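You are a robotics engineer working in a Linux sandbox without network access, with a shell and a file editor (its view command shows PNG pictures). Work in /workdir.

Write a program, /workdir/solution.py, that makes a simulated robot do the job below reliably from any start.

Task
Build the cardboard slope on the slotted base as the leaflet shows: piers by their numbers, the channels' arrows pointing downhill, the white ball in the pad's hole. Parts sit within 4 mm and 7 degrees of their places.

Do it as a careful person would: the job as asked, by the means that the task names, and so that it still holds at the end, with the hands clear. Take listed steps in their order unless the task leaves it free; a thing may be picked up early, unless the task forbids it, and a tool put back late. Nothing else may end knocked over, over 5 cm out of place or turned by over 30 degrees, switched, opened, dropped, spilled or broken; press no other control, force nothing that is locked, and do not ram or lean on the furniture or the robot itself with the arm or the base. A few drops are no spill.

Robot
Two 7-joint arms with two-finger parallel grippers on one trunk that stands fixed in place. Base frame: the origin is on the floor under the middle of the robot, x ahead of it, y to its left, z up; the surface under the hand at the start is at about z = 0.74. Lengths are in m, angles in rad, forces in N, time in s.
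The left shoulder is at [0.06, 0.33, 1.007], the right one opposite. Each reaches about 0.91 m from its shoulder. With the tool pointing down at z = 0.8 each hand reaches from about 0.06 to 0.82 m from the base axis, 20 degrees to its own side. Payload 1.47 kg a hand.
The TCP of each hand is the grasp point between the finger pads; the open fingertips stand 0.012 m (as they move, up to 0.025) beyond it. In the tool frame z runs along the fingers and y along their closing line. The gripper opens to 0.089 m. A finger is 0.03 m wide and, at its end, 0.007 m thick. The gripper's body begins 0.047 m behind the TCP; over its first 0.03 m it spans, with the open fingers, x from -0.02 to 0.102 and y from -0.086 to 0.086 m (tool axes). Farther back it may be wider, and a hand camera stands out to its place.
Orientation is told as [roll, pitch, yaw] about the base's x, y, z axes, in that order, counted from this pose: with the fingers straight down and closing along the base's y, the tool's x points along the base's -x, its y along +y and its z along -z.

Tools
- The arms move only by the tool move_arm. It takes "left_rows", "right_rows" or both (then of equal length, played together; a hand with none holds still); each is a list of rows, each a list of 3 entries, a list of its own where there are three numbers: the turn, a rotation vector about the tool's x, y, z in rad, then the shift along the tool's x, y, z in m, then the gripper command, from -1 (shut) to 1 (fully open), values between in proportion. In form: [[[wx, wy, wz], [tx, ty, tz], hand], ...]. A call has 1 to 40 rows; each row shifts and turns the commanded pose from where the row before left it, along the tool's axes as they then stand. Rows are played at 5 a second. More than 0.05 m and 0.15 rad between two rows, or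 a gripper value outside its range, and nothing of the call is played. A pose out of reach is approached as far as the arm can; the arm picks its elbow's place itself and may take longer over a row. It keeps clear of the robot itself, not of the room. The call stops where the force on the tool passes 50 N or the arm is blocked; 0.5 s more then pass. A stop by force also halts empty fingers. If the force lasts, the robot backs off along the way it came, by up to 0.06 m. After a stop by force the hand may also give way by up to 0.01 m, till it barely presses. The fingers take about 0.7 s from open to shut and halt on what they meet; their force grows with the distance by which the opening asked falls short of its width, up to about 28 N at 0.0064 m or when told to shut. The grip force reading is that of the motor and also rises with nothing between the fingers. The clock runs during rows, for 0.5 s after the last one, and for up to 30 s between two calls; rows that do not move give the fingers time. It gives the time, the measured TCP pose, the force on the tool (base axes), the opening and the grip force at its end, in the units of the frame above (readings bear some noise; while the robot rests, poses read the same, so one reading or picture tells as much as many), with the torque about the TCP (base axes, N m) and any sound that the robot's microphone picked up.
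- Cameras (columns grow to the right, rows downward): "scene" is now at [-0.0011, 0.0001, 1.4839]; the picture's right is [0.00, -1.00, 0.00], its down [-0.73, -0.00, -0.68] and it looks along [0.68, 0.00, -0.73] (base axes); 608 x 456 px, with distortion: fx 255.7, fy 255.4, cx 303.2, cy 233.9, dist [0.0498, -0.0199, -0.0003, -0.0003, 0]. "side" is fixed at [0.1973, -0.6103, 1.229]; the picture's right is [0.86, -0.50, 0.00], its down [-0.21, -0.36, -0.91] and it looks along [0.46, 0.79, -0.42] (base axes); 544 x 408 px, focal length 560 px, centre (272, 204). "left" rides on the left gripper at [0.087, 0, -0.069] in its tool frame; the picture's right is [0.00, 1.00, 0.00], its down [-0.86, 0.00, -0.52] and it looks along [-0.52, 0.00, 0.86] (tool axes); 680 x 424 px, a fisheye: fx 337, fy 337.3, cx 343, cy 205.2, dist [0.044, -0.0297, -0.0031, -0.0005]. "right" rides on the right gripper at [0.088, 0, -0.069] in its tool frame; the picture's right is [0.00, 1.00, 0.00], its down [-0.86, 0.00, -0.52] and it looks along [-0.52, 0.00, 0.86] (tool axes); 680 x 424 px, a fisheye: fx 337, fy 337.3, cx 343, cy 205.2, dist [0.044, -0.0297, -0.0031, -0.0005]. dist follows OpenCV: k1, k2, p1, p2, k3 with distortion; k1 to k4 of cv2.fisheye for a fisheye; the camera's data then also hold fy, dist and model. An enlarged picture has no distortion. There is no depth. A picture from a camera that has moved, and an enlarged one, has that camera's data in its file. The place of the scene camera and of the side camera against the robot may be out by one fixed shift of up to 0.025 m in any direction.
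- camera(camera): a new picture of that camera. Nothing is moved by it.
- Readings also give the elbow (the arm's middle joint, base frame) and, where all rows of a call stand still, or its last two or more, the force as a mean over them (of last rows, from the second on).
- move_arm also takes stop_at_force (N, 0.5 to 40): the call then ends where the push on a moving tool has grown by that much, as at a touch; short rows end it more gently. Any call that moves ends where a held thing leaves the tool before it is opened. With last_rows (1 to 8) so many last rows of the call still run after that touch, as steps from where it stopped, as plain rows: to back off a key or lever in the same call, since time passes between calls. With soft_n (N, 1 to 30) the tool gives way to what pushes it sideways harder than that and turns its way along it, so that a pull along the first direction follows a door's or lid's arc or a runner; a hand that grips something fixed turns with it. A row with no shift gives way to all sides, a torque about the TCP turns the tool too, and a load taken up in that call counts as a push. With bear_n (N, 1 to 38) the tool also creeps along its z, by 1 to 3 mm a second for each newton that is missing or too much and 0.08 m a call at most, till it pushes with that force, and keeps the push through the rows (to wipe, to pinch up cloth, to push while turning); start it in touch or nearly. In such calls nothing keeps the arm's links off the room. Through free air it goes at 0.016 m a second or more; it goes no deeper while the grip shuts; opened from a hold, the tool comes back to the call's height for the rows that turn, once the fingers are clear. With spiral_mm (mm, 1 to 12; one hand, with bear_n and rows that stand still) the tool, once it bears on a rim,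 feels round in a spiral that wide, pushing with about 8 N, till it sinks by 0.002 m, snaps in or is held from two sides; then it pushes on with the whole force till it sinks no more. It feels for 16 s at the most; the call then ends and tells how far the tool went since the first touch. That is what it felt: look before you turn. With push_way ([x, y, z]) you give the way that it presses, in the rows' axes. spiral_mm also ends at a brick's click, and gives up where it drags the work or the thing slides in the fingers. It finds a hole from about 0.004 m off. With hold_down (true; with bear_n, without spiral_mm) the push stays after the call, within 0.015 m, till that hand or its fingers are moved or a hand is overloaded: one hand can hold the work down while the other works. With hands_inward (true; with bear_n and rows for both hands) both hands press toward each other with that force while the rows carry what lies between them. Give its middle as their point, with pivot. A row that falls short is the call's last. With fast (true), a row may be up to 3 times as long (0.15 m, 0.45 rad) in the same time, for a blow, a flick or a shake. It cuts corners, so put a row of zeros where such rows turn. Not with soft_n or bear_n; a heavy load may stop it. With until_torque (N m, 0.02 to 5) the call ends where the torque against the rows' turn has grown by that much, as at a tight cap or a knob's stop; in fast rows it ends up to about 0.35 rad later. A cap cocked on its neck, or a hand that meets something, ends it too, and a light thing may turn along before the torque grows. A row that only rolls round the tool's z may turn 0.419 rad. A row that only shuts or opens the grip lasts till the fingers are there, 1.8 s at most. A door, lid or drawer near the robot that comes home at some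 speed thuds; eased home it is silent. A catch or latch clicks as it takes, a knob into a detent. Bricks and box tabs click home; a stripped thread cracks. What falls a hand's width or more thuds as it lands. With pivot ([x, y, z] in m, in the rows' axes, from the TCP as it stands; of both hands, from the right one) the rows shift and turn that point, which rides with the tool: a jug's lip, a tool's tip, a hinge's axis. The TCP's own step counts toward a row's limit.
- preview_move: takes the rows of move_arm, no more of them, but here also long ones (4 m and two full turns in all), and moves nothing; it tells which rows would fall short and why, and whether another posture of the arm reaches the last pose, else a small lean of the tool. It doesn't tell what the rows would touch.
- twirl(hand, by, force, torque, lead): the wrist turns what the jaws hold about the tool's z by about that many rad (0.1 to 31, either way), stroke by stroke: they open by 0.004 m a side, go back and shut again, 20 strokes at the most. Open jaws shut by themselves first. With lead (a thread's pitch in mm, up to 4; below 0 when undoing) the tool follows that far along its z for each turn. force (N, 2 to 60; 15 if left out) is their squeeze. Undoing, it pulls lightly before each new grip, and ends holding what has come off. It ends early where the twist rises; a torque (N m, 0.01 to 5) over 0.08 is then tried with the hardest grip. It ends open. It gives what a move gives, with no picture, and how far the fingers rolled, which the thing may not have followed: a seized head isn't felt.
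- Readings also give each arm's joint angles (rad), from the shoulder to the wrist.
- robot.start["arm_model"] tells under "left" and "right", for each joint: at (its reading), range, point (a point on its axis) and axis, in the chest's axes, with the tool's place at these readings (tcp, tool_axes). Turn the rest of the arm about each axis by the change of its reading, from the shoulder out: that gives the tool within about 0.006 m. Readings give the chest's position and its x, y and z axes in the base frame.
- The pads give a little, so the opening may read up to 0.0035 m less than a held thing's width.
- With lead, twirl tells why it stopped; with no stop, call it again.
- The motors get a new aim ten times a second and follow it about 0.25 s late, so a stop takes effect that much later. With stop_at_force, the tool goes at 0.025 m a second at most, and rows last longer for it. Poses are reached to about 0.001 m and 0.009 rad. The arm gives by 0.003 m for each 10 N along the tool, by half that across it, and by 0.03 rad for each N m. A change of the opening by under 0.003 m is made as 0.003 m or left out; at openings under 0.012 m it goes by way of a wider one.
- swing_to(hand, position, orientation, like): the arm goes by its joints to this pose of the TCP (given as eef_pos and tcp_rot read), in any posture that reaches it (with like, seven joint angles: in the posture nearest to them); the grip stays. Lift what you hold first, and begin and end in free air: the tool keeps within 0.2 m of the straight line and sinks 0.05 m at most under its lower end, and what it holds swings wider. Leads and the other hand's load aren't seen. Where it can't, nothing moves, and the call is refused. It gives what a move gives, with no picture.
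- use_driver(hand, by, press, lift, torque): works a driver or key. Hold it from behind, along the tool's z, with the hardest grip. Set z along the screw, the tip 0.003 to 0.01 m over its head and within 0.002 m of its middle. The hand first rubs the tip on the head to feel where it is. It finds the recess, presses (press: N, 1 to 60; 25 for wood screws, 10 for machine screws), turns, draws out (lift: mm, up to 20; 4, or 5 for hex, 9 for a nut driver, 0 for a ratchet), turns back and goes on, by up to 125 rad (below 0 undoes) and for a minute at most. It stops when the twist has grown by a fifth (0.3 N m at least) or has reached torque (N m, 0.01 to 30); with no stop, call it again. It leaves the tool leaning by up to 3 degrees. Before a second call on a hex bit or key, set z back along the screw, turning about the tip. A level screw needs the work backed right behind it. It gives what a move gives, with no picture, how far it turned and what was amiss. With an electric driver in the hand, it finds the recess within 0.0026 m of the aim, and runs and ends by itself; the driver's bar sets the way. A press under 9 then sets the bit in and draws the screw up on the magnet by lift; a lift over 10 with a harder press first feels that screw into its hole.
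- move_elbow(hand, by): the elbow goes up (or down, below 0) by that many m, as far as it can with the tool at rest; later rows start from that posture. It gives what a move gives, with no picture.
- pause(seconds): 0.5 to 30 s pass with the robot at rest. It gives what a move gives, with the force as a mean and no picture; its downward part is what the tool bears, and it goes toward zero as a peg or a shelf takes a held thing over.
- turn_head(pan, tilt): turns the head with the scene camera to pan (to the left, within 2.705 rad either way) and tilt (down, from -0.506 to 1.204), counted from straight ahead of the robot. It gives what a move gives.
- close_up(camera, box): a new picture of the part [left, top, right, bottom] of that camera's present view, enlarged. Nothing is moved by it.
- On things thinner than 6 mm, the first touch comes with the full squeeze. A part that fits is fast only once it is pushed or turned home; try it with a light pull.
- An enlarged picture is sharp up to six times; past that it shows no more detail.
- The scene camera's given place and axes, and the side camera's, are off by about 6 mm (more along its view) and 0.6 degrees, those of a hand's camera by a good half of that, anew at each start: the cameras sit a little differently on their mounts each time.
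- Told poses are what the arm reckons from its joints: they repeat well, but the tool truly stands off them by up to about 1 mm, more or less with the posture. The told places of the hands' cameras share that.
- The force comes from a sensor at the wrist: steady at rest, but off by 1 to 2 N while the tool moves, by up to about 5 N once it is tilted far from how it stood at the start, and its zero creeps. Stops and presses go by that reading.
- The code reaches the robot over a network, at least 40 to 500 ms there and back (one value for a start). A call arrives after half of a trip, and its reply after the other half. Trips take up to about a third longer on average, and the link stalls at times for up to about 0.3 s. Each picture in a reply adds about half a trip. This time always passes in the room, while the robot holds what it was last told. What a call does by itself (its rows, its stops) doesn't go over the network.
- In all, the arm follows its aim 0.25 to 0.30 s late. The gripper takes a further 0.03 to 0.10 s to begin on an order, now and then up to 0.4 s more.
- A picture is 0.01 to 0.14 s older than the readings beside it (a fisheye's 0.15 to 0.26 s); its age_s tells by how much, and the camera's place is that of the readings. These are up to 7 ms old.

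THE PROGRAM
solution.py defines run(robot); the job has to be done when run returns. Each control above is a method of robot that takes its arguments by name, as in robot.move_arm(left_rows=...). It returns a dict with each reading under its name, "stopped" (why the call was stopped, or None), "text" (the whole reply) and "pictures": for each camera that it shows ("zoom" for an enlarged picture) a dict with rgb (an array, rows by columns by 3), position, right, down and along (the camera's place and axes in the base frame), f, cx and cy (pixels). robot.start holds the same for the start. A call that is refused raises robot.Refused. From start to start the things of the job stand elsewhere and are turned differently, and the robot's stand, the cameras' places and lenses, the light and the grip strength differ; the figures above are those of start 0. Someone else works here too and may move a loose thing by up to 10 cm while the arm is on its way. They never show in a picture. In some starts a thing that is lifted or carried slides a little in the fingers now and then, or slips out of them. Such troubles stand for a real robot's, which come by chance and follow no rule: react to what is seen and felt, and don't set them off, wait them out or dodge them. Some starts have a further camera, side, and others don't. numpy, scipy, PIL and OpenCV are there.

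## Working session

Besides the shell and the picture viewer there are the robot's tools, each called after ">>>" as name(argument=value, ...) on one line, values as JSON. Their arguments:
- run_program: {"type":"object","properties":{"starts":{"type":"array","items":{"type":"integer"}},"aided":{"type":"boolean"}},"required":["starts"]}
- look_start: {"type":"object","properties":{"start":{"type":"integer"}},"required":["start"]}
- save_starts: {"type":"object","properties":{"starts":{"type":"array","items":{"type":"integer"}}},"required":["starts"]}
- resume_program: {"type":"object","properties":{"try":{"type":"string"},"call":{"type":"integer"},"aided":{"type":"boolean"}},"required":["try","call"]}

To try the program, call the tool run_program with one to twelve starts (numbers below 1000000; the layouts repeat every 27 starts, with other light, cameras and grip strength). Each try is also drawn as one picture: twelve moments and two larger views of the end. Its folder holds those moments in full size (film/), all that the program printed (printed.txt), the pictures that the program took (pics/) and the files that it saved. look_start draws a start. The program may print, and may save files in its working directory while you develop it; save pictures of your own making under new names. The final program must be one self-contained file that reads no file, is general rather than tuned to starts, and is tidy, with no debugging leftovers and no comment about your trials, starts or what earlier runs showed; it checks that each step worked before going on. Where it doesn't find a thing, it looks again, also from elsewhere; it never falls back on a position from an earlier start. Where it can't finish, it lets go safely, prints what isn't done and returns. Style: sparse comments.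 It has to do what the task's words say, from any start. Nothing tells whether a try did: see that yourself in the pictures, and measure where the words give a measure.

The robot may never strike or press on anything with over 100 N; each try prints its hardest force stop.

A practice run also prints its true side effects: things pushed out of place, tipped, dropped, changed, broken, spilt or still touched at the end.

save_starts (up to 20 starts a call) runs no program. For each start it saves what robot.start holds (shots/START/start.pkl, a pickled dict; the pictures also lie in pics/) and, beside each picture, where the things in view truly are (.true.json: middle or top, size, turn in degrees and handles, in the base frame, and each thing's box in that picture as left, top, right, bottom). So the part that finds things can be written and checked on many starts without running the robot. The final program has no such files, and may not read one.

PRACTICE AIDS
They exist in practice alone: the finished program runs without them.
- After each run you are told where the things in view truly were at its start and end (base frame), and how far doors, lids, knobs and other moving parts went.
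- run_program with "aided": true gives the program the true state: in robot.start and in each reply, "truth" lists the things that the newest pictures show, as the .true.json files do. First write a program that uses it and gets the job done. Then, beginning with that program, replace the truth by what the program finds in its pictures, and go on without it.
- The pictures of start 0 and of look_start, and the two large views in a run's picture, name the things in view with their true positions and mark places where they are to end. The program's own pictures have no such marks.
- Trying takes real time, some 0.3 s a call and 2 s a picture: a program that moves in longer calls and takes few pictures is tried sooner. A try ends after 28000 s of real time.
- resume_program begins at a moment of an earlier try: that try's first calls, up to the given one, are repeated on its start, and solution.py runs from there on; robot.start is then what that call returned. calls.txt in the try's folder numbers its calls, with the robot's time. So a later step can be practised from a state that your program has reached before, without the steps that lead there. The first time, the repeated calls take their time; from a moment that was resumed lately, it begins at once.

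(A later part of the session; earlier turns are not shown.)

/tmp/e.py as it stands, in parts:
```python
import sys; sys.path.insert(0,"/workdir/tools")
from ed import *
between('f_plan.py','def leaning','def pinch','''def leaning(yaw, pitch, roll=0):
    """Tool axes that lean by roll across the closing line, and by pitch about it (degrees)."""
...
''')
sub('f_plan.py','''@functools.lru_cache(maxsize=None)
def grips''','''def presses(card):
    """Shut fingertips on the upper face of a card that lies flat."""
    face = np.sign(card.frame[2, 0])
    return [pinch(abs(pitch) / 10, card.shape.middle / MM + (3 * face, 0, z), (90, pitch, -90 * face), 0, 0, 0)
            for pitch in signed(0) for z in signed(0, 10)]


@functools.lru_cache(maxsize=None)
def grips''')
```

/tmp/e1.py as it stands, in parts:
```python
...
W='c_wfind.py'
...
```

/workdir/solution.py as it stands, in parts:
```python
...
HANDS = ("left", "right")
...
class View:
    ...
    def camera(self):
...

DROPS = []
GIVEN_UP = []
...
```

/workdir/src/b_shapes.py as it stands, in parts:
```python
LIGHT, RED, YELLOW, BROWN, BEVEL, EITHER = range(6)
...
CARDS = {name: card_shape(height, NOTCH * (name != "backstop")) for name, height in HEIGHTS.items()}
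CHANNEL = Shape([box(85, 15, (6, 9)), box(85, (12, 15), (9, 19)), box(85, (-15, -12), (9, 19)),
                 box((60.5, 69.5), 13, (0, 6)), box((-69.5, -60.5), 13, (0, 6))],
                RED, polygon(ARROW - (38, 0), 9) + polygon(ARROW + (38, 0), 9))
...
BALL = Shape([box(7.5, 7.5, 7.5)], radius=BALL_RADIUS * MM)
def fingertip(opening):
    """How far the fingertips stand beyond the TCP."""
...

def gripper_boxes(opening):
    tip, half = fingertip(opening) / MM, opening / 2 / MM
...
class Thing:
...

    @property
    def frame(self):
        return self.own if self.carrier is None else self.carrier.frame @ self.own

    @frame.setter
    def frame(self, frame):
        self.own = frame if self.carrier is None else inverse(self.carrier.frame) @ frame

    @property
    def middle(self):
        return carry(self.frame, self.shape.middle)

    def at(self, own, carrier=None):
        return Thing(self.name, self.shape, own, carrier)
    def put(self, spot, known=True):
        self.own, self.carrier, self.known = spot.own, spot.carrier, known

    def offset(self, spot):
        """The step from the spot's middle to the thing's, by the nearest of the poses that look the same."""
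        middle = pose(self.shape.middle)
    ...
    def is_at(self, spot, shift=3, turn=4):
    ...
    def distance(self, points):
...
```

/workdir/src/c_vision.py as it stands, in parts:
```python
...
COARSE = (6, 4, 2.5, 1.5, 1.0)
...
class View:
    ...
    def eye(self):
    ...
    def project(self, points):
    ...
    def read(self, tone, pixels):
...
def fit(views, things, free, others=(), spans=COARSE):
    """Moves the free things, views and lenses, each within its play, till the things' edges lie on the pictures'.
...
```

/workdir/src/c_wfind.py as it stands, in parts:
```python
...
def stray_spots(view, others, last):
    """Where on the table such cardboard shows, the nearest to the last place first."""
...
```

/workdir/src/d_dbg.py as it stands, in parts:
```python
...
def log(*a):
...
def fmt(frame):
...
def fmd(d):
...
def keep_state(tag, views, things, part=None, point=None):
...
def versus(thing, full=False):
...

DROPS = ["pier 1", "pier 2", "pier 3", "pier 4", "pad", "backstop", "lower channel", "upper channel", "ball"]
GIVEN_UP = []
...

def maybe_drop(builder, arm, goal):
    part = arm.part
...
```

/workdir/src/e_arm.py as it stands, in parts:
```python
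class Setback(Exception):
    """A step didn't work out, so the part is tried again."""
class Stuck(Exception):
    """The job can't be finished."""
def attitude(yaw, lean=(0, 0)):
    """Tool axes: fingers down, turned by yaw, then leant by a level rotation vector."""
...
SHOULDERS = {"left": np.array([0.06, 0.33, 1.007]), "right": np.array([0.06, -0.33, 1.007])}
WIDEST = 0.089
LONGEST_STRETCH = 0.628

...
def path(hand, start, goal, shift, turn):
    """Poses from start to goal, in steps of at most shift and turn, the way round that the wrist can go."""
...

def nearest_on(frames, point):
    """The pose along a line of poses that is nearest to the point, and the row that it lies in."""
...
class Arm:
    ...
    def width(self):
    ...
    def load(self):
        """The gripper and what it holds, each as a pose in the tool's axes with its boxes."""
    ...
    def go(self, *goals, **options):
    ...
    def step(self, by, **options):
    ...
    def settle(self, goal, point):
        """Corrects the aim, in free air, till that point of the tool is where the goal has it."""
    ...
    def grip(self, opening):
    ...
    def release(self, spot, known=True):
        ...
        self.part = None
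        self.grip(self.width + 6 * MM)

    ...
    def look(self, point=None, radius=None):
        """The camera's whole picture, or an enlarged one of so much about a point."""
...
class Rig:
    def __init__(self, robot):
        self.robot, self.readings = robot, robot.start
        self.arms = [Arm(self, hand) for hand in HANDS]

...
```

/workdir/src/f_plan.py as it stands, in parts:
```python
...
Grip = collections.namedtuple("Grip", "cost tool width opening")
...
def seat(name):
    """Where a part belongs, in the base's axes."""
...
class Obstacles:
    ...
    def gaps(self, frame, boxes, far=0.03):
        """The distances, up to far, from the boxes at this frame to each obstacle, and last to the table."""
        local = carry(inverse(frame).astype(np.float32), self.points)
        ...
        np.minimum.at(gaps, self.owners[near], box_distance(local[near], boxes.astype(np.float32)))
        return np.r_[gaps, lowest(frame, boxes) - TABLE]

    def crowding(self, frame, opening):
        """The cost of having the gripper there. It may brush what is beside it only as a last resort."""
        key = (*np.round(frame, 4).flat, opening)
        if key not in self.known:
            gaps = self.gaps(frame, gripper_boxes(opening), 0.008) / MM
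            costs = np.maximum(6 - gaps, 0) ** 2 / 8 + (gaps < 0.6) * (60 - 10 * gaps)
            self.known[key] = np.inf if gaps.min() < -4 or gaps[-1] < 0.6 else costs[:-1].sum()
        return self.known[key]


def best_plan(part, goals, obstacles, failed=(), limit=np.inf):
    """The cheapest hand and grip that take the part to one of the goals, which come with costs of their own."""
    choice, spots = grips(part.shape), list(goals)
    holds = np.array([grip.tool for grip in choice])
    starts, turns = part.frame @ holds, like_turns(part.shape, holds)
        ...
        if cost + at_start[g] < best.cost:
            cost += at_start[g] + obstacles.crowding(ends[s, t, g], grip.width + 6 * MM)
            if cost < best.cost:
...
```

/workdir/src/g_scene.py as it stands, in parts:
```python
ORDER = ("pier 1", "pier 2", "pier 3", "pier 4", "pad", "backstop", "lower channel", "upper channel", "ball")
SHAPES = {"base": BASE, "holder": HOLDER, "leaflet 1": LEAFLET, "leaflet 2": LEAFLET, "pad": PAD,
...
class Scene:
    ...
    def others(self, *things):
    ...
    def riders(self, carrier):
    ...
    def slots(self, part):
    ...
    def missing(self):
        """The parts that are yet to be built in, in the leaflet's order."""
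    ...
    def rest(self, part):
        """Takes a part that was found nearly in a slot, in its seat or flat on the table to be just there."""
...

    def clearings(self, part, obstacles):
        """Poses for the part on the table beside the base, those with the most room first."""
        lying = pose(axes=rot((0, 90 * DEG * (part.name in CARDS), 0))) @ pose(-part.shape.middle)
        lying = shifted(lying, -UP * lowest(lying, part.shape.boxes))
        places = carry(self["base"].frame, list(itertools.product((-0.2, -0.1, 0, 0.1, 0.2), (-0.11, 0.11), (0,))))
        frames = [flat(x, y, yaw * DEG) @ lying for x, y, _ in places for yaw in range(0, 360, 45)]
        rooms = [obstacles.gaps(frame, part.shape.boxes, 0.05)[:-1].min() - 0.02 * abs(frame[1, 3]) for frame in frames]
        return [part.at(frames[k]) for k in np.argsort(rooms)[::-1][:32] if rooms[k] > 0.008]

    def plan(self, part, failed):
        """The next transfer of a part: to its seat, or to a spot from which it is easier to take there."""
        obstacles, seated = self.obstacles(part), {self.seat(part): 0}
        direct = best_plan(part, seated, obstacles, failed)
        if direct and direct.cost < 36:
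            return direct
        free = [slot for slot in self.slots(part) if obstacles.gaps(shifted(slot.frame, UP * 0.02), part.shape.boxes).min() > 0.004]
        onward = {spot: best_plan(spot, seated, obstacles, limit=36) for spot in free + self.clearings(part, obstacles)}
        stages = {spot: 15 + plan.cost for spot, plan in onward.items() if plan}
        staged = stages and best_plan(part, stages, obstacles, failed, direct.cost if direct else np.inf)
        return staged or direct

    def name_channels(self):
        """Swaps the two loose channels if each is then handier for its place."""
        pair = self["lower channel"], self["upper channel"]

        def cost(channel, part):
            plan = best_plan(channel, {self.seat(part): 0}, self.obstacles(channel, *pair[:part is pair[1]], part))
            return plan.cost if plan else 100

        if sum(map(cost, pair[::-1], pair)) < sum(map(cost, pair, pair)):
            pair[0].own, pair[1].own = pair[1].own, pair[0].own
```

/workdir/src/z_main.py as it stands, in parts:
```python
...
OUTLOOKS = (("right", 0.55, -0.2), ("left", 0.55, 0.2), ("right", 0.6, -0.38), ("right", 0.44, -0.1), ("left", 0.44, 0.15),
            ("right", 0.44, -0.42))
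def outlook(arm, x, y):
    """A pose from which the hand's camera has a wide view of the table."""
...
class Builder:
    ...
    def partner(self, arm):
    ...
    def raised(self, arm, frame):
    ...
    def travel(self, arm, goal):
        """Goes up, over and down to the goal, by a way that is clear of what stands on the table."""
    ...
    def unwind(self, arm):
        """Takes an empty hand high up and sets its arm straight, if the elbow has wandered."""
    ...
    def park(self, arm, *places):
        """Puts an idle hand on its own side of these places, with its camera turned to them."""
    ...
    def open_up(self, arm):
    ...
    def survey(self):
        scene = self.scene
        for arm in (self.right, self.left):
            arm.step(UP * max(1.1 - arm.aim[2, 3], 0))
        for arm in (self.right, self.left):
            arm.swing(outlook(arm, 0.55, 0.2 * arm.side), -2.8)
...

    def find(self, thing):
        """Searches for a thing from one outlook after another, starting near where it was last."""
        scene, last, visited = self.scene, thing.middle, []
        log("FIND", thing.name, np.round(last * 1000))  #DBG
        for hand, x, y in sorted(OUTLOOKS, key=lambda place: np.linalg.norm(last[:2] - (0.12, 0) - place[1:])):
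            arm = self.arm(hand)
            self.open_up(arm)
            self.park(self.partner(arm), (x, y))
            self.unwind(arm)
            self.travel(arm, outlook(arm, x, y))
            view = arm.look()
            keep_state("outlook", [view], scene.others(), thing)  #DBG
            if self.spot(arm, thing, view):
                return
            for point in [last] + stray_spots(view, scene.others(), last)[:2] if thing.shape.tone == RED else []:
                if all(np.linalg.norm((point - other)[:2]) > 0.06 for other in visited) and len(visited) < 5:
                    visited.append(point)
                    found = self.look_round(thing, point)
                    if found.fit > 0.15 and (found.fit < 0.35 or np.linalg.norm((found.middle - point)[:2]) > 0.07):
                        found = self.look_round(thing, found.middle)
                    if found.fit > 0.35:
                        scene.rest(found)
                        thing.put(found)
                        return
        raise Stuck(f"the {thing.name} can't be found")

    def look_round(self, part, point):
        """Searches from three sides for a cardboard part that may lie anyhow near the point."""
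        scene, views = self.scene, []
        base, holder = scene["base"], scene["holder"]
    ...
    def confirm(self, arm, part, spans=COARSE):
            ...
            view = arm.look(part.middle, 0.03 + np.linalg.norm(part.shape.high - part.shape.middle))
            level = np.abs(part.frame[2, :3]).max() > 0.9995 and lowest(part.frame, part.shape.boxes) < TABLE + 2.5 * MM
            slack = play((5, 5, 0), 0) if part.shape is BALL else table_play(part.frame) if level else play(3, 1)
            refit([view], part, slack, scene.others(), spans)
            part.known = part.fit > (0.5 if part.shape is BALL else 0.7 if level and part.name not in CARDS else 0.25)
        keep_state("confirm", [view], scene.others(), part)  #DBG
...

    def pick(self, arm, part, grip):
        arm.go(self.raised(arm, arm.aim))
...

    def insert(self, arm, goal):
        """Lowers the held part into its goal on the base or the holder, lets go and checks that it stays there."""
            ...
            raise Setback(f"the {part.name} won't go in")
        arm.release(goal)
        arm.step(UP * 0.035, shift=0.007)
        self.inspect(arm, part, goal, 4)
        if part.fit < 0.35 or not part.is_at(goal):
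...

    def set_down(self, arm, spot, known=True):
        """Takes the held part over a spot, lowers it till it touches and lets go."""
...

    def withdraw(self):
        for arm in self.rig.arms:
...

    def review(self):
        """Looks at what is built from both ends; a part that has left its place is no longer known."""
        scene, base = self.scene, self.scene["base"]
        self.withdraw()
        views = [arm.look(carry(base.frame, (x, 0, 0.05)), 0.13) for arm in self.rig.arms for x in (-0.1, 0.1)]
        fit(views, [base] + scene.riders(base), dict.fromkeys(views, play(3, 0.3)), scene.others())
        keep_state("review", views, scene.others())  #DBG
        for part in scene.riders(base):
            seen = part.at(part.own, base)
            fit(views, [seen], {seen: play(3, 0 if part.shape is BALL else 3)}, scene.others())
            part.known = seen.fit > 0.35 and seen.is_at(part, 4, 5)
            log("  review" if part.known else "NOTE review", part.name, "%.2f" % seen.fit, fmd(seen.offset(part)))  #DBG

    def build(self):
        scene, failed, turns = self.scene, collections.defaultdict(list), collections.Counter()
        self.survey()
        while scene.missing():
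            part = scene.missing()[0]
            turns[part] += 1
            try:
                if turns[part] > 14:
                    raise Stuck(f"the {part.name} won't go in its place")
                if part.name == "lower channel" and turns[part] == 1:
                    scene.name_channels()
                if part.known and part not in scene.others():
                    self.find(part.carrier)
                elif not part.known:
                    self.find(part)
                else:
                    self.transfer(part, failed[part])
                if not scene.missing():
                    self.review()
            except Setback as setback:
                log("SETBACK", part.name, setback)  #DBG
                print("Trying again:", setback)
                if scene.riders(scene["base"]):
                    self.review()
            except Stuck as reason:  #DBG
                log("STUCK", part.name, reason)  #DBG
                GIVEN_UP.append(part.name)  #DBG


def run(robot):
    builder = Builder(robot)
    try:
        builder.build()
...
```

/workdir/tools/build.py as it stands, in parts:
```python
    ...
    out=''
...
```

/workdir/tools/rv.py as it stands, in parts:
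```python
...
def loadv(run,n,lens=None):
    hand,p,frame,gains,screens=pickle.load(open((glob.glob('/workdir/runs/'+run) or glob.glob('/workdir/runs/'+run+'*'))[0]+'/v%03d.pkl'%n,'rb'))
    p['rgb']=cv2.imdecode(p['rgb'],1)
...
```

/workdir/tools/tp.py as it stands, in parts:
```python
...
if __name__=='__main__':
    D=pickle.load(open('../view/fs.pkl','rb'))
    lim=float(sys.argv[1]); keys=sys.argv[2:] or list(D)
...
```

```bash
cd /workdir/tools && python - <<'E'
s=open('/tmp/e.py').read()
i=s.index("sub('f_plan.py','''@functools")
open('/tmp/e.py','w').write(s[:i])
E
python /tmp/e.py && cat > /tmp/e3.py <<'E'
import sys; sys.path.insert(0,"/workdir/tools")
from ed import *
sub('f_plan.py','''@functools.lru_cache(maxsize=None)
def grips''','''def presses(card):
    """Shut fingertips on the middle of a card that lies flat, as grips of no width."""
    place = card.middle + UP * (3 * MM + fingertip(0))
    return [Grip(0, inverse(card.frame) @ pose(place, attitude(yaw * DEG)), 0, 0) for yaw in range(0, 360, 30)]


@functools.lru_cache(maxsize=None)
def grips''')
sub('f_plan.py','''def best_plan(part, goals, obstacles, failed=(), limit=np.inf):''','''def best_plan(part, goals, obstacles, failed=(), limit=np.inf, choice=None):''')
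sub('f_plan.py','''    choice, spots = grips(part.shape), list(goals)
''','''    if not goals:
        return None
    choice, spots = choice or grips(part.shape), list(goals)
''')
sub('f_plan.py','grip.width + 6 * MM)','grip.width + LET_GO)')
sub('e_arm.py','self.grip(self.width + 6 * MM)','self.grip(self.width + LET_GO)')
sub('e_arm.py','WIDEST = 0.089\n','WIDEST, LET_GO = 0.089, 0.01\n')
sub('f_plan.py','''        key = (*np.round(frame, 4).flat, opening)
        if key not in self.known:
            gaps = self.gaps(frame, gripper_boxes(opening), 0.008) / MM
            costs = np.maximum(6 - gaps, 0) ** 2 / 8 + (gaps < 0.6) * (60 - 10 * gaps)
            self.known[key] = np.inf if gaps.min() < -4 or gaps[-1] < 0.6 else costs[:-1].sum()
        return self.known[key]
''','''        key = (*np.round(frame, 4).flat, opening)
        if lowest(frame, gripper_boxes(opening)) < TABLE + 0.6 * MM:
            return np.inf
        if key not in self.known:
            gaps = self.gaps(frame, gripper_boxes(opening), 0.008) / MM
            costs = np.maximum(6 - gaps, 0) ** 2 / 8 + (gaps < 0.6) * (60 - 10 * gaps)
            self.known[key] = np.inf if gaps.min() < -4 else costs.sum()
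        return self.known[key]
''')
sub('f_plan.py','''to each obstacle, and last to the table."""''','''to each obstacle."""''')
sub('f_plan.py','''        return np.r_[gaps, lowest(frame, boxes) - TABLE]''','''        return gaps''')
sub('b_shapes.py','def gripper_boxes','@functools.lru_cache(maxsize=256)\ndef gripper_boxes')
sub('b_shapes.py','''    def at(self, own, carrier=None):''','''    @property
    def level(self):
        """Whether it lies on the table with one of its axes upright."""
        return np.abs(self.frame[2, :3]).max() > 0.9995 and lowest(self.frame, self.shape.boxes) < TABLE + 2.5 * MM

    @property
    def lies_flat(self):
        return self.name in CARDS and self.level and self.middle[2] < TABLE + 6 * MM

    def at(self, own, carrier=None):''')
between('g_scene.py','    def clearings','    def name_channels','''    def clearings(self, part, obstacles):
        """Poses for the part on the table beside the base, those with the most room first."""
        lying = pose(axes=rot((0, 90 * DEG * (part.name in CARDS), 0))) @ pose(-part.shape.middle)
        places = carry(self["base"].frame, list(itertools.product((-0.2, -0.1, 0, 0.1, 0.2), (-0.11, 0.11), (0,))))
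        frames = [lowered(flat(x, y, yaw * DEG) @ lying, part.shape) for x, y, _ in places for yaw in range(0, 360, 45)]
        rooms = [obstacles.gaps(frame, part.shape.boxes, 0.05).min() - 0.02 * abs(frame[1, 3]) for frame in frames]
        return [part.at(frames[k]) for k in np.argsort(rooms)[::-1][:32] if rooms[k] > 0.008]

    def topmost(self, part):
        """The part itself, or else one that lies over it and has to go first."""
        lifted = np.concatenate([carry(shifted(part.frame, UP * rise), part.shape.points) for rise in (0.01, 0.02)])
        for other in self.others(part):
            if other.name in ORDER and other.middle[2] > part.middle[2] and other.distance(lifted).min() < -MM:
                return part if part.shape is BALL else self.topmost(other)
        return part

    def plan(self, part, failed, aside=False):
        """The next transfer of a part: to its seat, or to a spot from which it is easier to take there."""
        obstacles, seated = self.obstacles(part), {self.seat(part): 0}
        plan = None if aside else best_plan(part, seated, obstacles, failed)
        if cost_of(plan) < 36:
            return plan
        free = [slot for slot in self.slots(part) if obstacles.gaps(shifted(slot.frame, UP * 0.02), part.shape.boxes).min() > 0.004]
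        onward = {spot: best_plan(spot, seated, obstacles, limit=36) for spot in free + self.clearings(part, obstacles)}
        stages = {spot: 15 + second.cost for spot, second in onward.items() if second}
        plan = best_plan(part, stages, obstacles, failed, cost_of(plan)) or plan
        if cost_of(plan) > 60 and part.shape is not BALL:
            plan = best_plan(part, tipped(stages), obstacles, failed, cost_of(plan)) or plan
        if part.lies_flat:
            plan = best_plan(part, slides(part, obstacles), obstacles, failed, cost_of(plan), presses(part)) or plan
        return plan

    def next_plan(self, failed):
        """The next transfer in the leaflet's present step. A pier that is hard to take waits for the other piers."""
        plans = []
        for wanted in [part for part in self.missing() if part.name.startswith("pier")] or self.missing()[:1]:
            part = self.topmost(wanted)
            plans.append(self.plan(part, failed[part], aside=part is not wanted))
            if cost_of(plans[-1]) < 100:
                break
        return min(plans, key=cost_of)

''')
sub('g_scene.py','''            plan = best_plan(channel, {self.seat(part): 0}, self.obstacles(channel, *pair[:part is pair[1]], part))
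            return plan.cost if plan else 100
''','''            obstacles = self.obstacles(channel, *pair[:part is pair[1]], part)
            return min(cost_of(best_plan(channel, {self.seat(part): 0}, obstacles)), 100)
''')
sub('f_plan.py','''def best_plan(''','''def lowered(frame, shape):
    return shifted(frame, UP * (TABLE - lowest(frame, shape.boxes)))


def tipped(stages):
    """Stages on the table for a part that the hand can't turn all the way; let go there, it falls into place."""
    goals = {}
    for spot in [spot for spot in stages if spot.carrier is None][:12]:
        for axis, angle in itertools.product(np.flatnonzero(np.abs(spot.frame[2, :3]) < 0.5), signed(35, 50, 65, 90)):
            middle = pose(spot.shape.middle)
            frame = spot.frame @ middle @ pose(axes=rot(np.eye(3)[axis] * angle * DEG)) @ inverse(middle)
            goals[spot.at(lowered(frame, spot.shape))] = stages[spot] + (angle / 15) ** 2
    return goals


def slides(card, obstacles):
    """Where a card that lies flat can be slid to; the more room it has there, the less that costs."""
    goals = {}
    for angle in range(0, 360, 30):
        frames = [shifted(card.frame, rot(UP * angle * DEG)[:, 0] * way) for way in np.linspace(0.01, 0.05, 5)]
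        rooms = [obstacles.gaps(frame, card.shape.boxes).min() for frame in frames]
        if min(rooms) > 0:
            goals[card.at(frames[-1])] = 90 - rooms[-1] / MM
    return goals


def cost_of(plan):
    return plan.cost if plan else np.inf


def best_plan(''')
E
python /tmp/e3.py; python build.py lib; time python tp.py 0 019_s8:183 022_s9:115 025_s16:61 025_s16:166 025_s16:230 025_s17:29 025_s18:110 025_s19:73 025_s21:29 025_s21:149 025_s22:19 025_s22:92 025_s17:143
```

```text
019_s8:183 pad t175 z769 L78 w50 l26/60>T t90 0.4s
022_s9:115 upper channel t139 z757 R82 w9 l19/30>T t90 2.1s
025_s16:61 pier 3 t90 z743 L60 w0 l0/0>T t90 2.3s
025_s16:166 backstop t80 z771 L57 w6 l5/56>T t90 1.7s
025_s16:230 upper channel t96 z757 L33 w13 l6/55>T t35 0.4s
025_s17:29 pier 2 t90 z762 R54 w52 l10/10>T t90 1.9s
025_s18:110 backstop t89 z763 L54 w52 l11/10>T t90 1.4s
025_s19:73 pier 4 t90 z766 L59 w6 l0/55>T t90 2.5s
025_s21:29 pier 2 t66 z762 R64 w52 l17/40>T t90 1.7s
025_s21:149 upper channel t90 z755 L36 w13 l0/55>T t35 0.6s
025_s22:19 pier 1 t90 z784 L57 w6 l15/56>T t90 1.2s
025_s22:92 pier 4 t180 z762 L60 w52 l30/25>T t125 3.1s
025_s17:143 lower channel t175 z770 R83 w9 l42/45>T t90 0.4s
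real	0m22.363s
user	0m20.082s
sys	0m0.473s
```

```bash
cd /workdir/tools && cat > /tmp/e4.py <<'E'
import sys; sys.path.insert(0,"/workdir/tools")
from ed import *
sub('f_plan.py','signed(35, 50, 65, 90)','signed(50, 65, 90)'); sub('f_plan.py','(angle / 15) ** 2','(angle / 20) ** 2')
between('z_main.py','    def find(self, thing):','    def look_round','''    def find(self, thing):
        """Searches for a thing from one outlook after another, starting near where it was last."""
        scene, last, visited, best = self.scene, thing.middle, [], thing.at(thing.frame)
        log("FIND", thing.name, np.round(last * 1000))  #DBG
        for hand, x, y in sorted(OUTLOOKS, key=lambda place: np.linalg.norm(last[:2] - (0.12, 0) - place[1:])):
            arm = self.arm(hand)
            self.open_up(arm)
            self.park(self.partner(arm), (x, y))
            self.unwind(arm)
            self.travel(arm, outlook(arm, x, y))
            view = arm.look()
            keep_state("outlook", [view], scene.others(), thing)  #DBG
            if self.spot(arm, thing, view):
                return
            for point in [last] + stray_spots(view, scene.others(), last)[:2] if thing.shape.tone == RED else []:
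                if best.fit < 0.7 and len(visited) < 5 and all(np.linalg.norm((point - seen)[:2]) > 0.06 for seen in visited):
                    visited.append(point)
                    found = self.look_round(thing, point)
                    if found.fit > 0.15 and (found.fit < 0.7 or np.linalg.norm((found.middle - point)[:2]) > 0.07):
                        found = self.look_round(thing, found.middle)
                    best = max(best, found, key=lambda candidate: candidate.fit)
            if best.fit > 0.55:
                break
        if best.fit < 0.35:
            raise Stuck(f"the {thing.name} can't be found")
        scene.rest(best)
        thing.put(best)

''')
sub('z_main.py','''            level = np.abs(part.frame[2, :3]).max() > 0.9995 and lowest(part.frame, part.shape.boxes) < TABLE + 2.5 * MM
''','''            level = part.level
''')
sub('z_main.py','''0.7 if level and part.name not in CARDS else 0.25)''','''0.7 if level and part.name not in CARDS else 0.4)''')
between('z_main.py','    def pick(self','    def insert','''    def approach(self, arm, part, grip):
        """Brings the fingers to the part, after a look from high up and one from just over it."""
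        arm.go(self.raised(arm, arm.aim))
        arm.opening = grip.opening
        self.travel(arm, self.raised(arm, part.frame @ grip.tool))
        self.aim_at(arm, part, COARSE)
        away = way_out(part.frame @ grip.tool)
        top = carry(part.frame, part.shape.corners)[..., 2].max()
        hover = away * (top + 0.008 - lowest(part.frame @ grip.tool, gripper_boxes(grip.opening)))
        arm.go(shifted(part.frame @ grip.tool, hover), shift=0.005, stop_at_force=6)
        self.aim_at(arm, part, FINE)
        arm.settle(shifted(part.frame @ grip.tool, hover), (0, 0, fingertip(grip.opening)))
        feel = 6 * MM * part.lies_flat
        stopped = arm.step(away * ((part.frame @ grip.tool)[2, 3] - arm.frame[2, 3] - feel), shift=0.003, stop_at_force=5)
        if feel:
            arm.step(UP * MM)
        log("  at grip", fmd(difference(grip.tool, inverse(part.frame) @ arm.frame)), stopped or "")  #DBG

    def pick(self, arm, part, grip):
        self.approach(arm, part, grip)
        miss = difference(grip.tool, inverse(part.frame) @ arm.frame)
        if np.linalg.norm(miss[:3]) < (11 if part.lies_flat else 5) * MM:
            arm.grip(grip.width - 5 * MM)
        if not arm.grips_something or abs(arm.width - grip.width) > 2.8 * MM:
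            part.known = False
            arm.grip(grip.opening)
            arm.step(way_out(arm.aim) * 0.03, shift=0.007)
            raise Setback(f"the fingers missed the {part.name}")
        arm.part = part
        part.put(part.at(inverse(nudged(grip.tool, miss * (1, 0, 1, 0, 1, 0))), arm))
        arm.step(UP * 0.018, shift=0.004)

    def slide(self, arm, card, press, spot):
        """Presses on a flat card that is hemmed in, and draws it into the open."""
        self.approach(arm, card, press)
        way = spot.middle - card.middle
        card.put(spot, known=False)
        arm.step(way, shift=0.004, bear_n=4)

''')
between('z_main.py','    def set_down','    def withdraw','''    def set_down(self, arm, spot, known):
        """Takes the held part over a spot, lowers it till it touches and lets go."""
        try:
            self.travel(arm, shifted(spot.frame @ inverse(arm.part.own), UP * 0.025))
        finally:
            if arm.part:
                with contextlib.suppress(Setback):
                    arm.step(UP * (TABLE - 0.01 - lowest(arm.part.frame, arm.part.shape.boxes)), shift=0.003, stop_at_force=4)
            if arm.part:
                arm.release(spot, known)

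    def transfer(self, plan, failed):
        arm, part = self.arm(plan.hand), self.scene[plan.goal.name]
        origin = part.at(part.own, part.carrier)
        log("==", part.name, plan.hand, "cost %.1f" % plan.cost, "grip", fmt(plan.grip.tool), "open %.0f" % (plan.grip.opening * 1000), "to", getattr(plan.goal.carrier, "name", "table"), fmt(plan.goal.frame))  #DBG
        try:
            self.park(self.partner(arm), part.middle, plan.goal.middle)
            self.unwind(arm)
            if not plan.grip.width:
                self.slide(arm, part, plan.grip, plan.goal)
                return
            self.pick(arm, part, plan.grip)
            if plan.goal.carrier:
                self.insert(arm, plan.goal)
            else:
                self.set_down(arm, plan.goal, known=plan.goal.level)
        except Exception:
            failed[part].append((plan.hand, origin.frame @ plan.grip.tool))
            if arm.part:
                self.set_down(arm, origin, known=False)
            raise

''')
sub('z_main.py','''        arm.release(goal)
        arm.step(UP * 0.035, shift=0.007)
''','''        arm.release(goal)
''')
sub('e_arm.py','''        self.grip(self.width + LET_GO)
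''','''        self.grip(self.width + LET_GO)
        self.back_off()

    def back_off(self):
        self.step(way_out(self.aim) * 0.035, shift=0.007)
''')
sub('z_main.py','''            arm.step(way_out(arm.aim) * 0.03, shift=0.007)
''','''            arm.back_off()
''')
sub('e_arm.py','''def nearest_on''','''def way_out(frame):
    """The steepest way up that keeps both fingers beside what is between them, per metre of rise."""
    way = UP - frame[:3, 1] * frame[2, 1]
    return way / way[2]


def nearest_on''')
between('z_main.py','    def review(self):','\n\ndef run(','''    def review(self):
        """Looks at what is built from both ends. A part that is out of place, or leans, counts as loose again."""
        scene, base = self.scene, self.scene["base"]
        self.withdraw()
        views = [arm.look(carry(base.frame, (x, 0, 0.05)), 0.13) for arm in self.rig.arms for x in (-0.1, 0.1)]
        fit(views, [base] + scene.riders(base), dict.fromkeys(views, play(3, 0.3)), scene.others())
        keep_state("review", views, scene.others())  #DBG
        for part in scene.riders(base):
            seen = part.at(part.frame)
            fit(views, [seen], {seen: play(3, 0 if part.shape is BALL else 3)}, scene.others())
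            tops = [carry(thing.frame, UP * part.shape.high[2]) for thing in (seen, part)]
            leans = part.name in CARDS and scene.topmost(part) is part and np.linalg.norm(tops[0] - tops[1]) > 4 * MM
            log("NOTE review" if leans or seen.fit < 0.4 or not seen.is_at(part, 4, 6) else "  review", part.name, "%.2f" % seen.fit, fmd(seen.offset(part)), "top %.1f" % (np.linalg.norm(tops[0] - tops[1]) / MM), versus(seen))  #DBG
            if leans or seen.fit < 0.4 or not seen.is_at(part, 4, 6):
                part.put(seen, known=seen.fit > 0.7)

    def build(self):
        scene, failed, turns, reviewed = self.scene, collections.defaultdict(list), collections.Counter(), False
        self.survey()
        while scene.missing() or not reviewed:
            part = (scene.missing() or [None])[0]
            lost = [other for other in scene.missing() if other not in scene.others()]
            turns[part] += 1
            try:
                if turns[part] > 20:
                    raise Stuck("a step keeps going wrong")
                if lost:
                    self.find(lost[0].carrier if lost[0].known else lost[0])
                elif not reviewed and (part is None or part.shape is CHANNEL):
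                    self.review()
                    reviewed = True
                else:
                    if part.name == "lower channel" and not failed[part]:
                        scene.name_channels()
                    plan = scene.next_plan(failed)
                    if plan is None:
                        raise Stuck(f"there is no way to grip the {part.name}")
                    self.transfer(plan, failed)
                    reviewed = reviewed and part.name == "lower channel"
            except Setback as setback:
                log("SETBACK", getattr(part, "name", ""), setback)  #DBG
                print("Trying again:", setback)
                reviewed = False
            except Stuck as reason:  #DBG
                log("STUCK", part.name, reason)  #DBG
                GIVEN_UP.append(part.name)  #DBG
''')
E
python /tmp/e4.py; python build.py lib; sed -n '/def name_channels/,/^$/p' ../src/g_scene.py; sed -n '/def name_channels/,$p' ../src/g_scene.py
```

```text
    def name_channels(self):
        """Swaps the two loose channels if each is then handier for its place."""
        pair = self["lower channel"], self["upper channel"]

    def name_channels(self):
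        """Swaps the two loose channels if each is then handier for its place."""
        pair = self["lower channel"], self["upper channel"]

        def cost(channel, part):
            obstacles = self.obstacles(channel, *pair[:part is pair[1]], part)
            return min(cost_of(best_plan(channel, {self.seat(part): 0}, obstacles)), 100)

        if sum(map(cost, pair[::-1], pair)) < sum(map(cost, pair, pair)):
            pair[0].own, pair[1].own = pair[1].own, pair[0].own
```

```bash
cd /workdir/tools && cat > /tmp/e5.py <<'E'
import sys; sys.path.insert(0,"/workdir/tools")
from ed import *
sub('z_main.py','''                    if part.name == "lower channel" and not failed[part]:
                        scene.name_channels()
''','')
sub('z_main.py','''                if lost:
''','''                if part is scene["lower channel"] and turns[part] == 1 and not lost:
                    scene.name_channels()
                if lost:
''')
sub('z_main.py','leans = part.name in CARDS and','leans = strict and part.name in PIERS and')
sub('z_main.py','def review(self):','def review(self, strict):')
sub('z_main.py','self.review()','self.review(strict=turns[part] < 6)')
sub('g_scene.py','ORDER = ("pier 1", "pier 2", "pier 3", "pier 4", "pad",','PIERS = ("pier 1", "pier 2", "pier 3", "pier 4")\nORDER = (*PIERS, "pad",')
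sub('g_scene.py','if part.name.startswith("pier")]','if part.name in PIERS]')
E
python /tmp/e5.py; python build.py lib; grep -l "review ball 1.00 \[3.3" ../runs/024_*/log.txt; grep -B14 "review ball 1.00 \[3.3" ../runs/024_*/log.txt | grep -E "view|inspect" | cut -c1-200 | head
```

```text
../runs/024_start24/log.txt
../runs/024_start24/log.txt-    #241 view 87 right
../runs/024_start24/log.txt-  inspect ball base 0.99 [0.2 0.3 0.4] [ 0.   0.  -0.1] part 1.00 [-0.2  0.   1. ] [ 0.  0. -0.] dev [-0.2  0.   1. ] [ 0.  0. -0.] vs truth [-1.2 -0.8  1. ]
../runs/024_start24/log.txt-    #245 view 88 left
../runs/024_start24/log.txt-    #246 view 89 left
../runs/024_start24/log.txt-    #247 view 90 right
../runs/024_start24/log.txt-    #248 view 91 right
../runs/024_start24/log.txt-  review pad 0.98 [-0.  -0.1 -0. ] [ 0.5  0.1 -0.1]
../runs/024_start24/log.txt-  review lower channel 0.94 [-0.1 -0.1 -0.4] [ 0.9 -0.7  0.3]
../runs/024_start24/log.txt-  review upper channel 0.86 [-0.5  0.3 -0.1] [ 0.6 -0.1  0.2]
../runs/024_start24/log.txt:  review ball 1.00 [3.3 1.1 2.3] [ 0. -0. -0.]
```

```bash
cd /workdir/tools && cat > tb.py <<'E'
from st import *
ims=[]
for a in sys.argv[1:]:
    r,n=a.split(':'); vs,W=state(r,int(n))
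    for t in W.values(): t.known=True
    base=W['base']; R=[t for t in W.values() if t.carrier is base]
    fit(vs,[base]+R,dict.fromkeys(vs,play(3,0.3)),list(W.values()))
    seen=W['ball'].at(W['ball'].frame)
    m=fit(vs,[seen],{seen:play(3,0)},list(W.values()))
    print(seen.fit,fmd(seen.offset(W['ball'])),[len(x.points) for x in m])
    for v in vs:
        c=np.clip(v.project(seen.middle),40,v.size-40).astype(int); h=40
        im=overlay(v,m,4); ims.append(np.ascontiguousarray(im[(c[1]-h)*4:(c[1]+h)*4,(c[0]-h)*4:(c[0]+h)*4]))
mont(ims,'/workdir/view/a.png',4,1.0)
E
python tb.py 024_start24:88 024_start23:$(ls ../runs/024_start23/s*.pkl | tail -1 | sed 's/.*s0*//; s/.pkl//')
```

```text
0.9661016949152542 [0.8 0.3 0.6] [0. 0. 0.] [24, 24, 11]
0.9625 [-0.1 -0.5  0.2] [0. 0. 0.] [24, 24, 32]
```

View /workdir/view/a.png

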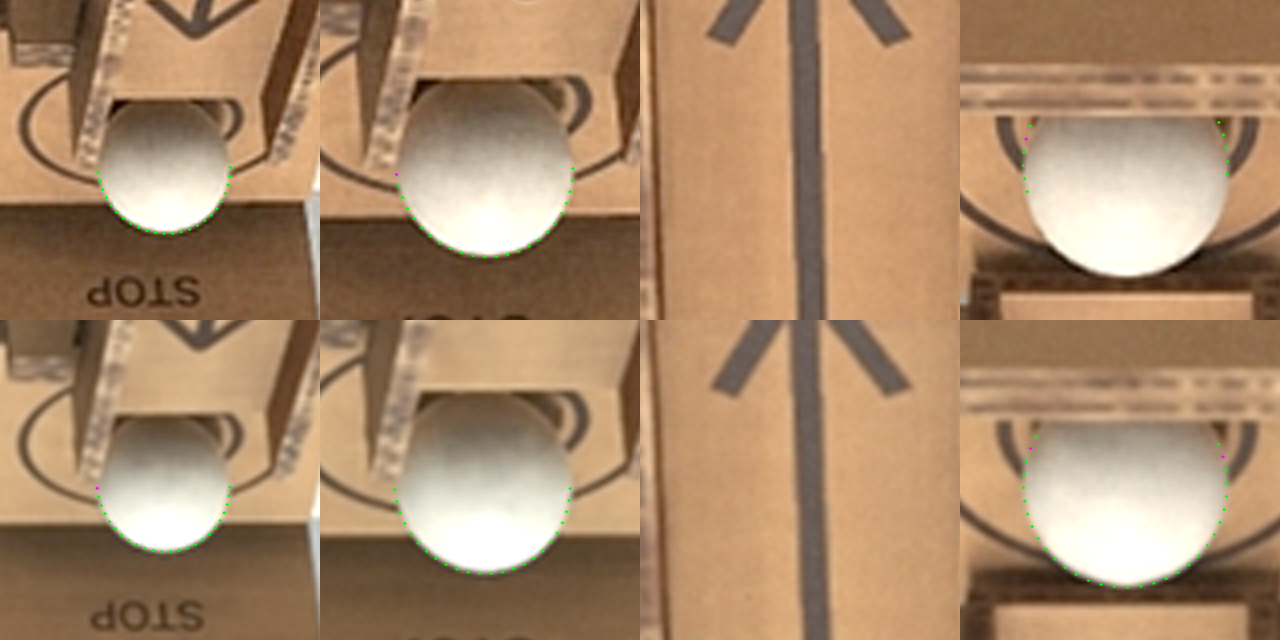

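```bash
cd /workdir/tools && cat > /tmp/e6.py <<'E'
import sys; sys.path.insert(0,"/workdir/tools")
from ed import *
sub('b_shapes.py','''        self.own, self.carrier, self.known = spot.own, spot.carrier, known
''','''        self.own, self.carrier, self.known = spot.own, spot.carrier, known
        if self.shape is BALL:
            self.frame = pose(self.middle)
''')
sub('z_main.py','{seen: play(3, 0 if part.shape is BALL else 3)}','{seen: play((3, 3, 1), 0) if part.shape is BALL else play(3, 3)}')
sub('e_arm.py','''        self.arms = [Arm''','''        self.readings = prepare(robot) or self.readings  #DBG
        self.arms = [Arm''')
sub('z_main.py','''        scene = self.scene
        for arm in (self.right, self.left):
            arm.step''','''        scene = self.scene
        if resume(self): return  #DBG
        for arm in (self.right, self.left):
            arm.step''')
sub('d_dbg.py','def maybe_drop','''RESUME = None


def prepare(robot):
    if RESUME:
        out = dict(robot.pause(seconds=0.5))
        out["pictures"] = {hand: robot.camera(camera=hand)["pictures"][hand] for hand in HANDS}
        return out


def resume(builder):
    if not RESUME:
        return False
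    import base64
    key = tuple(np.round(builder.left.frame[:2, 3], 2)) + tuple(np.round(builder.right.frame[:2, 3], 2))
    states = pickle.loads(base64.b64decode(RESUME))
    name, things, lost, lenses, bases, clutter, given_up, _ = min(states, key=lambda s: np.abs(np.array(s[-1]) - key).sum())
    log("NOTE resume", name)
    S = builder.scene
    for a, f, c in things:
        S[a].put(S[a].at(f))
    for a, f, c in things:
        if c in S.things:
            S[a].put(S[a].at(inverse(S[c].frame) @ f, S[c]))
    S[lost[0]].put(S[lost[0]].at(lost[1]), False)
    for arm in builder.rig.arms:
        arm.lens.frame, arm.lens.gains = lenses[arm.hand]
        builder.bases[arm] = bases[arm.hand]
    S.clutter = clutter
    GIVEN_UP.extend(given_up)
    return True


def maybe_drop''')
between('d_dbg.py','DROPS = [','\nGIVEN_UP','DROPS = []')
E
python /tmp/e6.py; cat > resume.py <<'E'
# python resume.py 025_s16:61 ... : builds solution.py with these states embedded (only the lost part is done), prints the calls to resume at
from tp import *
import base64,re,build
D=pickle.load(open('../view/fs.pkl','rb')); states=[]
for k in sys.argv[1:]:
    whole=k.endswith('+'); k=k.rstrip('+')
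    s,name,fr,th=D[k]; run,n=k.replace('_s','_start').split(':'); n=int(n); d='../runs/'+run
    L=open(d+'/log.txt').read().splitlines(); lenses={};bases={};pos={}
    for l in L:
        m=re.match(r'calibrated (\w+) [\d.]+ \[([^\]]*)\] \[([^\]]*)\]',l)
        if m: bases[m.group(1)]=pose(np.array(m.group(2).split(),float)*MM,Rotation.from_euler('xyz',np.array(m.group(3).split(),float)*DEG).as_matrix())
        m=re.match(r'    #(\d+) \d+s ([lr]) \[([^\]]*)\]',l)
        if m: pos[m.group(2)]=np.array(m.group(3).split(),float)[:2]*MM
        m=re.match(r'    #(\d+) view (\d+) (\w+)',l)
        if m:
            lenses[m.group(3)]=pickle.load(open(d+'/v%03d.pkl'%int(m.group(2)),'rb'))[2:4]
            if int(m.group(2))==n: call=int(m.group(1))-1; break
    seated=[a for a,f,c in th if c=='base']
    states.append((k,th,(name,fr),lenses,bases,layout(s%27).clutter.astype(np.float32),[] if whole else [o for o in ORDER if o!=name and o not in seated],tuple(pos['l'])+tuple(pos['r'])))
    print(run,call,name)
src=build.source().replace('RESUME = None','RESUME = %r'%base64.b64encode(pickle.dumps(states,protocol=4)))
open('../solution.py','w').write(src)
E
python build.py lib; python resume.py 025_s16:61 025_s21:149 025_s19:73 025_s22:19 025_s22:92 022_s9:115 025_s17:143 025_s16:166
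```

```text
025_start16 172 pier 3
025_start21 428 upper channel
025_start19 196 pier 4
025_start22 47 pier 1
025_start22 271 pier 4
022_start9 360 upper channel
025_start17 418 lower channel
025_start16 482 backstop
```

>>> resume_program(try="025_start16", call=172, aided=true)

```text
start 16: the program ran to its end; ended at 537 s after 88 calls; force stops 0; side effects: none; picture: runs/027_start16/film.png
truly, at the start (base frame, m): card pier middle [0.652, 0.235, 0.798], turned -71.0 degrees; card pier middle [0.613, 0.348, 0.79], turned -71.0 degrees; card pier middle [0.665, 0.197, 0.776], turned -71.0 degrees; card pier middle [0.626, 0.31, 0.769], turned -71.0 degrees; card backstop middle [0.639, 0.273, 0.776], turned -71.0 degrees; card channel middle [0.658, -0.07, 0.749], turned -87.0 degrees; card channel middle [0.729, -0.092, 0.749], turned -89.0 degrees; target pad middle [0.513, -0.247, 0.748], turned 170.0 degrees; white ball middle [0.802, -0.24, 0.749], turned -48.0 degrees; pier holder middle [0.639, 0.273, 0.749], turned -71.0 degrees
truly, at the end (base frame, m): card pier middle [0.559, 0.2, 0.798], turned -90.0 degrees; card pier middle [0.559, 0.09, 0.79], turned 90.0 degrees; card pier middle [0.559, 0.04, 0.776], turned -90.0 degrees; card pier middle [0.625, 0.311, 0.769], turned -70.0 degrees; card backstop middle [0.639, 0.273, 0.776], turned -70.0 degrees; card channel middle [0.658, -0.07, 0.749], turned -87.0 degrees; card channel middle [0.729, -0.092, 0.749], turned -89.0 degrees; target pad middle [0.513, -0.247, 0.748], turned 170.0 degrees; white ball middle [0.802, -0.24, 0.749], turned -48.0 degrees; metal spacer middle [0.576, -0.398, 0.76], turned -90.0 degrees; metal spacer middle [0.624, -0.398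, 0.76], turned -90.0 degrees; orange ball middle [0.532, -0.422, 0.755], turned 90.0 degrees; metal spacer middle [0.576, -0.446, 0.76], turned -90.0 degrees; metal spacer middle [0.624, -0.446, 0.76], turned -90.0 degrees; orange ball middle [0.532, -0.47, 0.755], turned 90.0 degrees; metal spacer middle [0.576, -0.494, 0.76], turned -90.0 degrees
solution.py:1869: UserWarning: Gimbal lock detected. Setting third angle to zero since it is not possible to uniquely determine all angles.
  self.transfer(plan, failed)
The slope is built.
```

>>> resume_program(try="025_start22", call=47, aided=true)

```text
start 22: the program ran to its end; ended at 267 s after 71 calls; force stops 0; side effects: none; picture: runs/028_start22/film.png
truly, at the start (base frame, m): card pier middle [0.7, 0.2, 0.798], turned -81.0 degrees; card pier middle [0.681, 0.318, 0.79], turned -81.0 degrees; card pier middle [0.706, 0.16, 0.776], turned -81.0 degrees; card pier middle [0.687, 0.279, 0.769], turned -81.0 degrees; card backstop middle [0.694, 0.239, 0.776], turned -81.0 degrees; card channel middle [0.65, -0.008, 0.749], turned 77.0 degrees; card channel middle [0.721, -0.13, 0.749], turned -92.0 degrees; target pad middle [0.514, -0.216, 0.748], turned -83.0 degrees; white ball middle [0.833, -0.27, 0.749], turned -70.0 degrees; metal spacer middle [0.576, -0.398, 0.76], turned -90.0 degrees; orange ball middle [0.532, -0.422, 0.755], turned 90.0 degrees; metal spacer middle [0.624, -0.398, 0.76], turned -90.0 degrees; ball rest middle [0.724, -0.265, 0.745], turned -90.0 degrees; metal spacer middle [0.576, -0.446, 0.76], turned -90.0 degrees; orange ball middle [0.532, -0.47, 0.755], turned 90.0 degrees; metal spacer middle [0.624, -0.446, 0.76], turned -90.0 degrees
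truly, at the end (base frame, m): card pier middle [0.559, 0.2, 0.798], turned -90.0 degrees; card pier middle [0.681, 0.318, 0.79], turned -81.0 degrees; card pier middle [0.706, 0.16, 0.776], turned -81.0 degrees; card pier middle [0.687, 0.279, 0.769], turned -81.0 degrees; card backstop middle [0.694, 0.239, 0.776], turned -81.0 degrees; card channel middle [0.65, -0.008, 0.749], turned 77.0 degrees; card channel middle [0.721, -0.13, 0.749], turned -92.0 degrees; target pad middle [0.514, -0.216, 0.748], turned -83.0 degrees; white ball middle [0.833, -0.27, 0.749], turned -70.0 degrees; metal spacer middle [0.576, -0.398, 0.76], turned -90.0 degrees; metal spacer middle [0.624, -0.398, 0.76], turned -90.0 degrees; orange ball middle [0.532, -0.422, 0.755], turned 90.0 degrees; metal spacer middle [0.576, -0.446, 0.76], turned -90.0 degrees; metal spacer middle [0.624, -0.446, 0.76], turned -90.0 degrees; orange ball middle [0.532, -0.47, 0.755], turned 90.0 degrees; metal spacer middle [0.576, -0.494, 0.76], turned -90.0 degrees
The slope is built.
```

>>> resume_program(try="025_start19", call=196, aided=true)

```text
start 19: the program ran to its end; ended at 560 s after 75 calls; force stops 0; side effects: none; picture: runs/029_start19/film.png
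truly, at the start (base frame, m): card pier middle [0.682, 0.163, 0.798], turned -95.0 degrees; card pier middle [0.692, 0.282, 0.79], turned -95.0 degrees; card pier middle [0.679, 0.123, 0.776], turned -95.0 degrees; card pier middle [0.689, 0.242, 0.769], turned -95.0 degrees; card backstop middle [0.685, 0.202, 0.776], turned -95.0 degrees; card channel middle [0.616, -0.043, 0.749], turned 82.0 degrees; card channel middle [0.7, -0.024, 0.749], turned -98.0 degrees; target pad middle [0.481, -0.212, 0.748], turned -25.0 degrees; white ball middle [0.806, -0.104, 0.749], turned -100.0 degrees; orange ball middle [0.532, -0.322, 0.755], turned 90.0 degrees; metal spacer middle [0.576, -0.298, 0.76], turned -90.0 degrees; pier holder middle [0.685, 0.202, 0.749], turned -95.0 degrees; orange ball middle [0.532, -0.37, 0.755], turned 90.0 degrees; metal spacer middle [0.576, -0.346, 0.76], turned -90.0 degrees; metal spacer middle [0.624, -0.298, 0.76], turned -90.0 degrees
truly, at the end (base frame, m): card pier middle [0.558, 0.3, 0.798], turned -90.0 degrees; card pier middle [0.559, 0.19, 0.79], turned -90.0 degrees; card pier middle [0.559, 0.14, 0.776], turned -90.0 degrees; card pier middle [0.559, 0.03, 0.769], turned -90.0 degrees; card backstop middle [0.685, 0.195, 0.776], turned -96.0 degrees; card channel middle [0.616, -0.043, 0.749], turned 82.0 degrees; card channel middle [0.7, -0.024, 0.749], turned -98.0 degrees; target pad middle [0.481, -0.212, 0.748], turned -25.0 degrees; white ball middle [0.806, -0.104, 0.749], turned -100.0 degrees; metal spacer middle [0.576, -0.298, 0.76], turned -90.0 degrees; metal spacer middle [0.624, -0.298, 0.76], turned -90.0 degrees; orange ball middle [0.532, -0.322, 0.755], turned 90.0 degrees; metal spacer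 middle [0.576, -0.346, 0.76], turned -90.0 degrees; metal spacer middle [0.624, -0.346, 0.76], turned -90.0 degrees; orange ball middle [0.532, -0.37, 0.755], turned 90.0 degrees; metal spacer middle [0.576, -0.394, 0.76], turned -90.0 degrees
solution.py:1869: UserWarning: Gimbal lock detected. Setting third angle to zero since it is not possible to uniquely determine all angles.
  self.transfer(plan, failed)
The slope is built.
```

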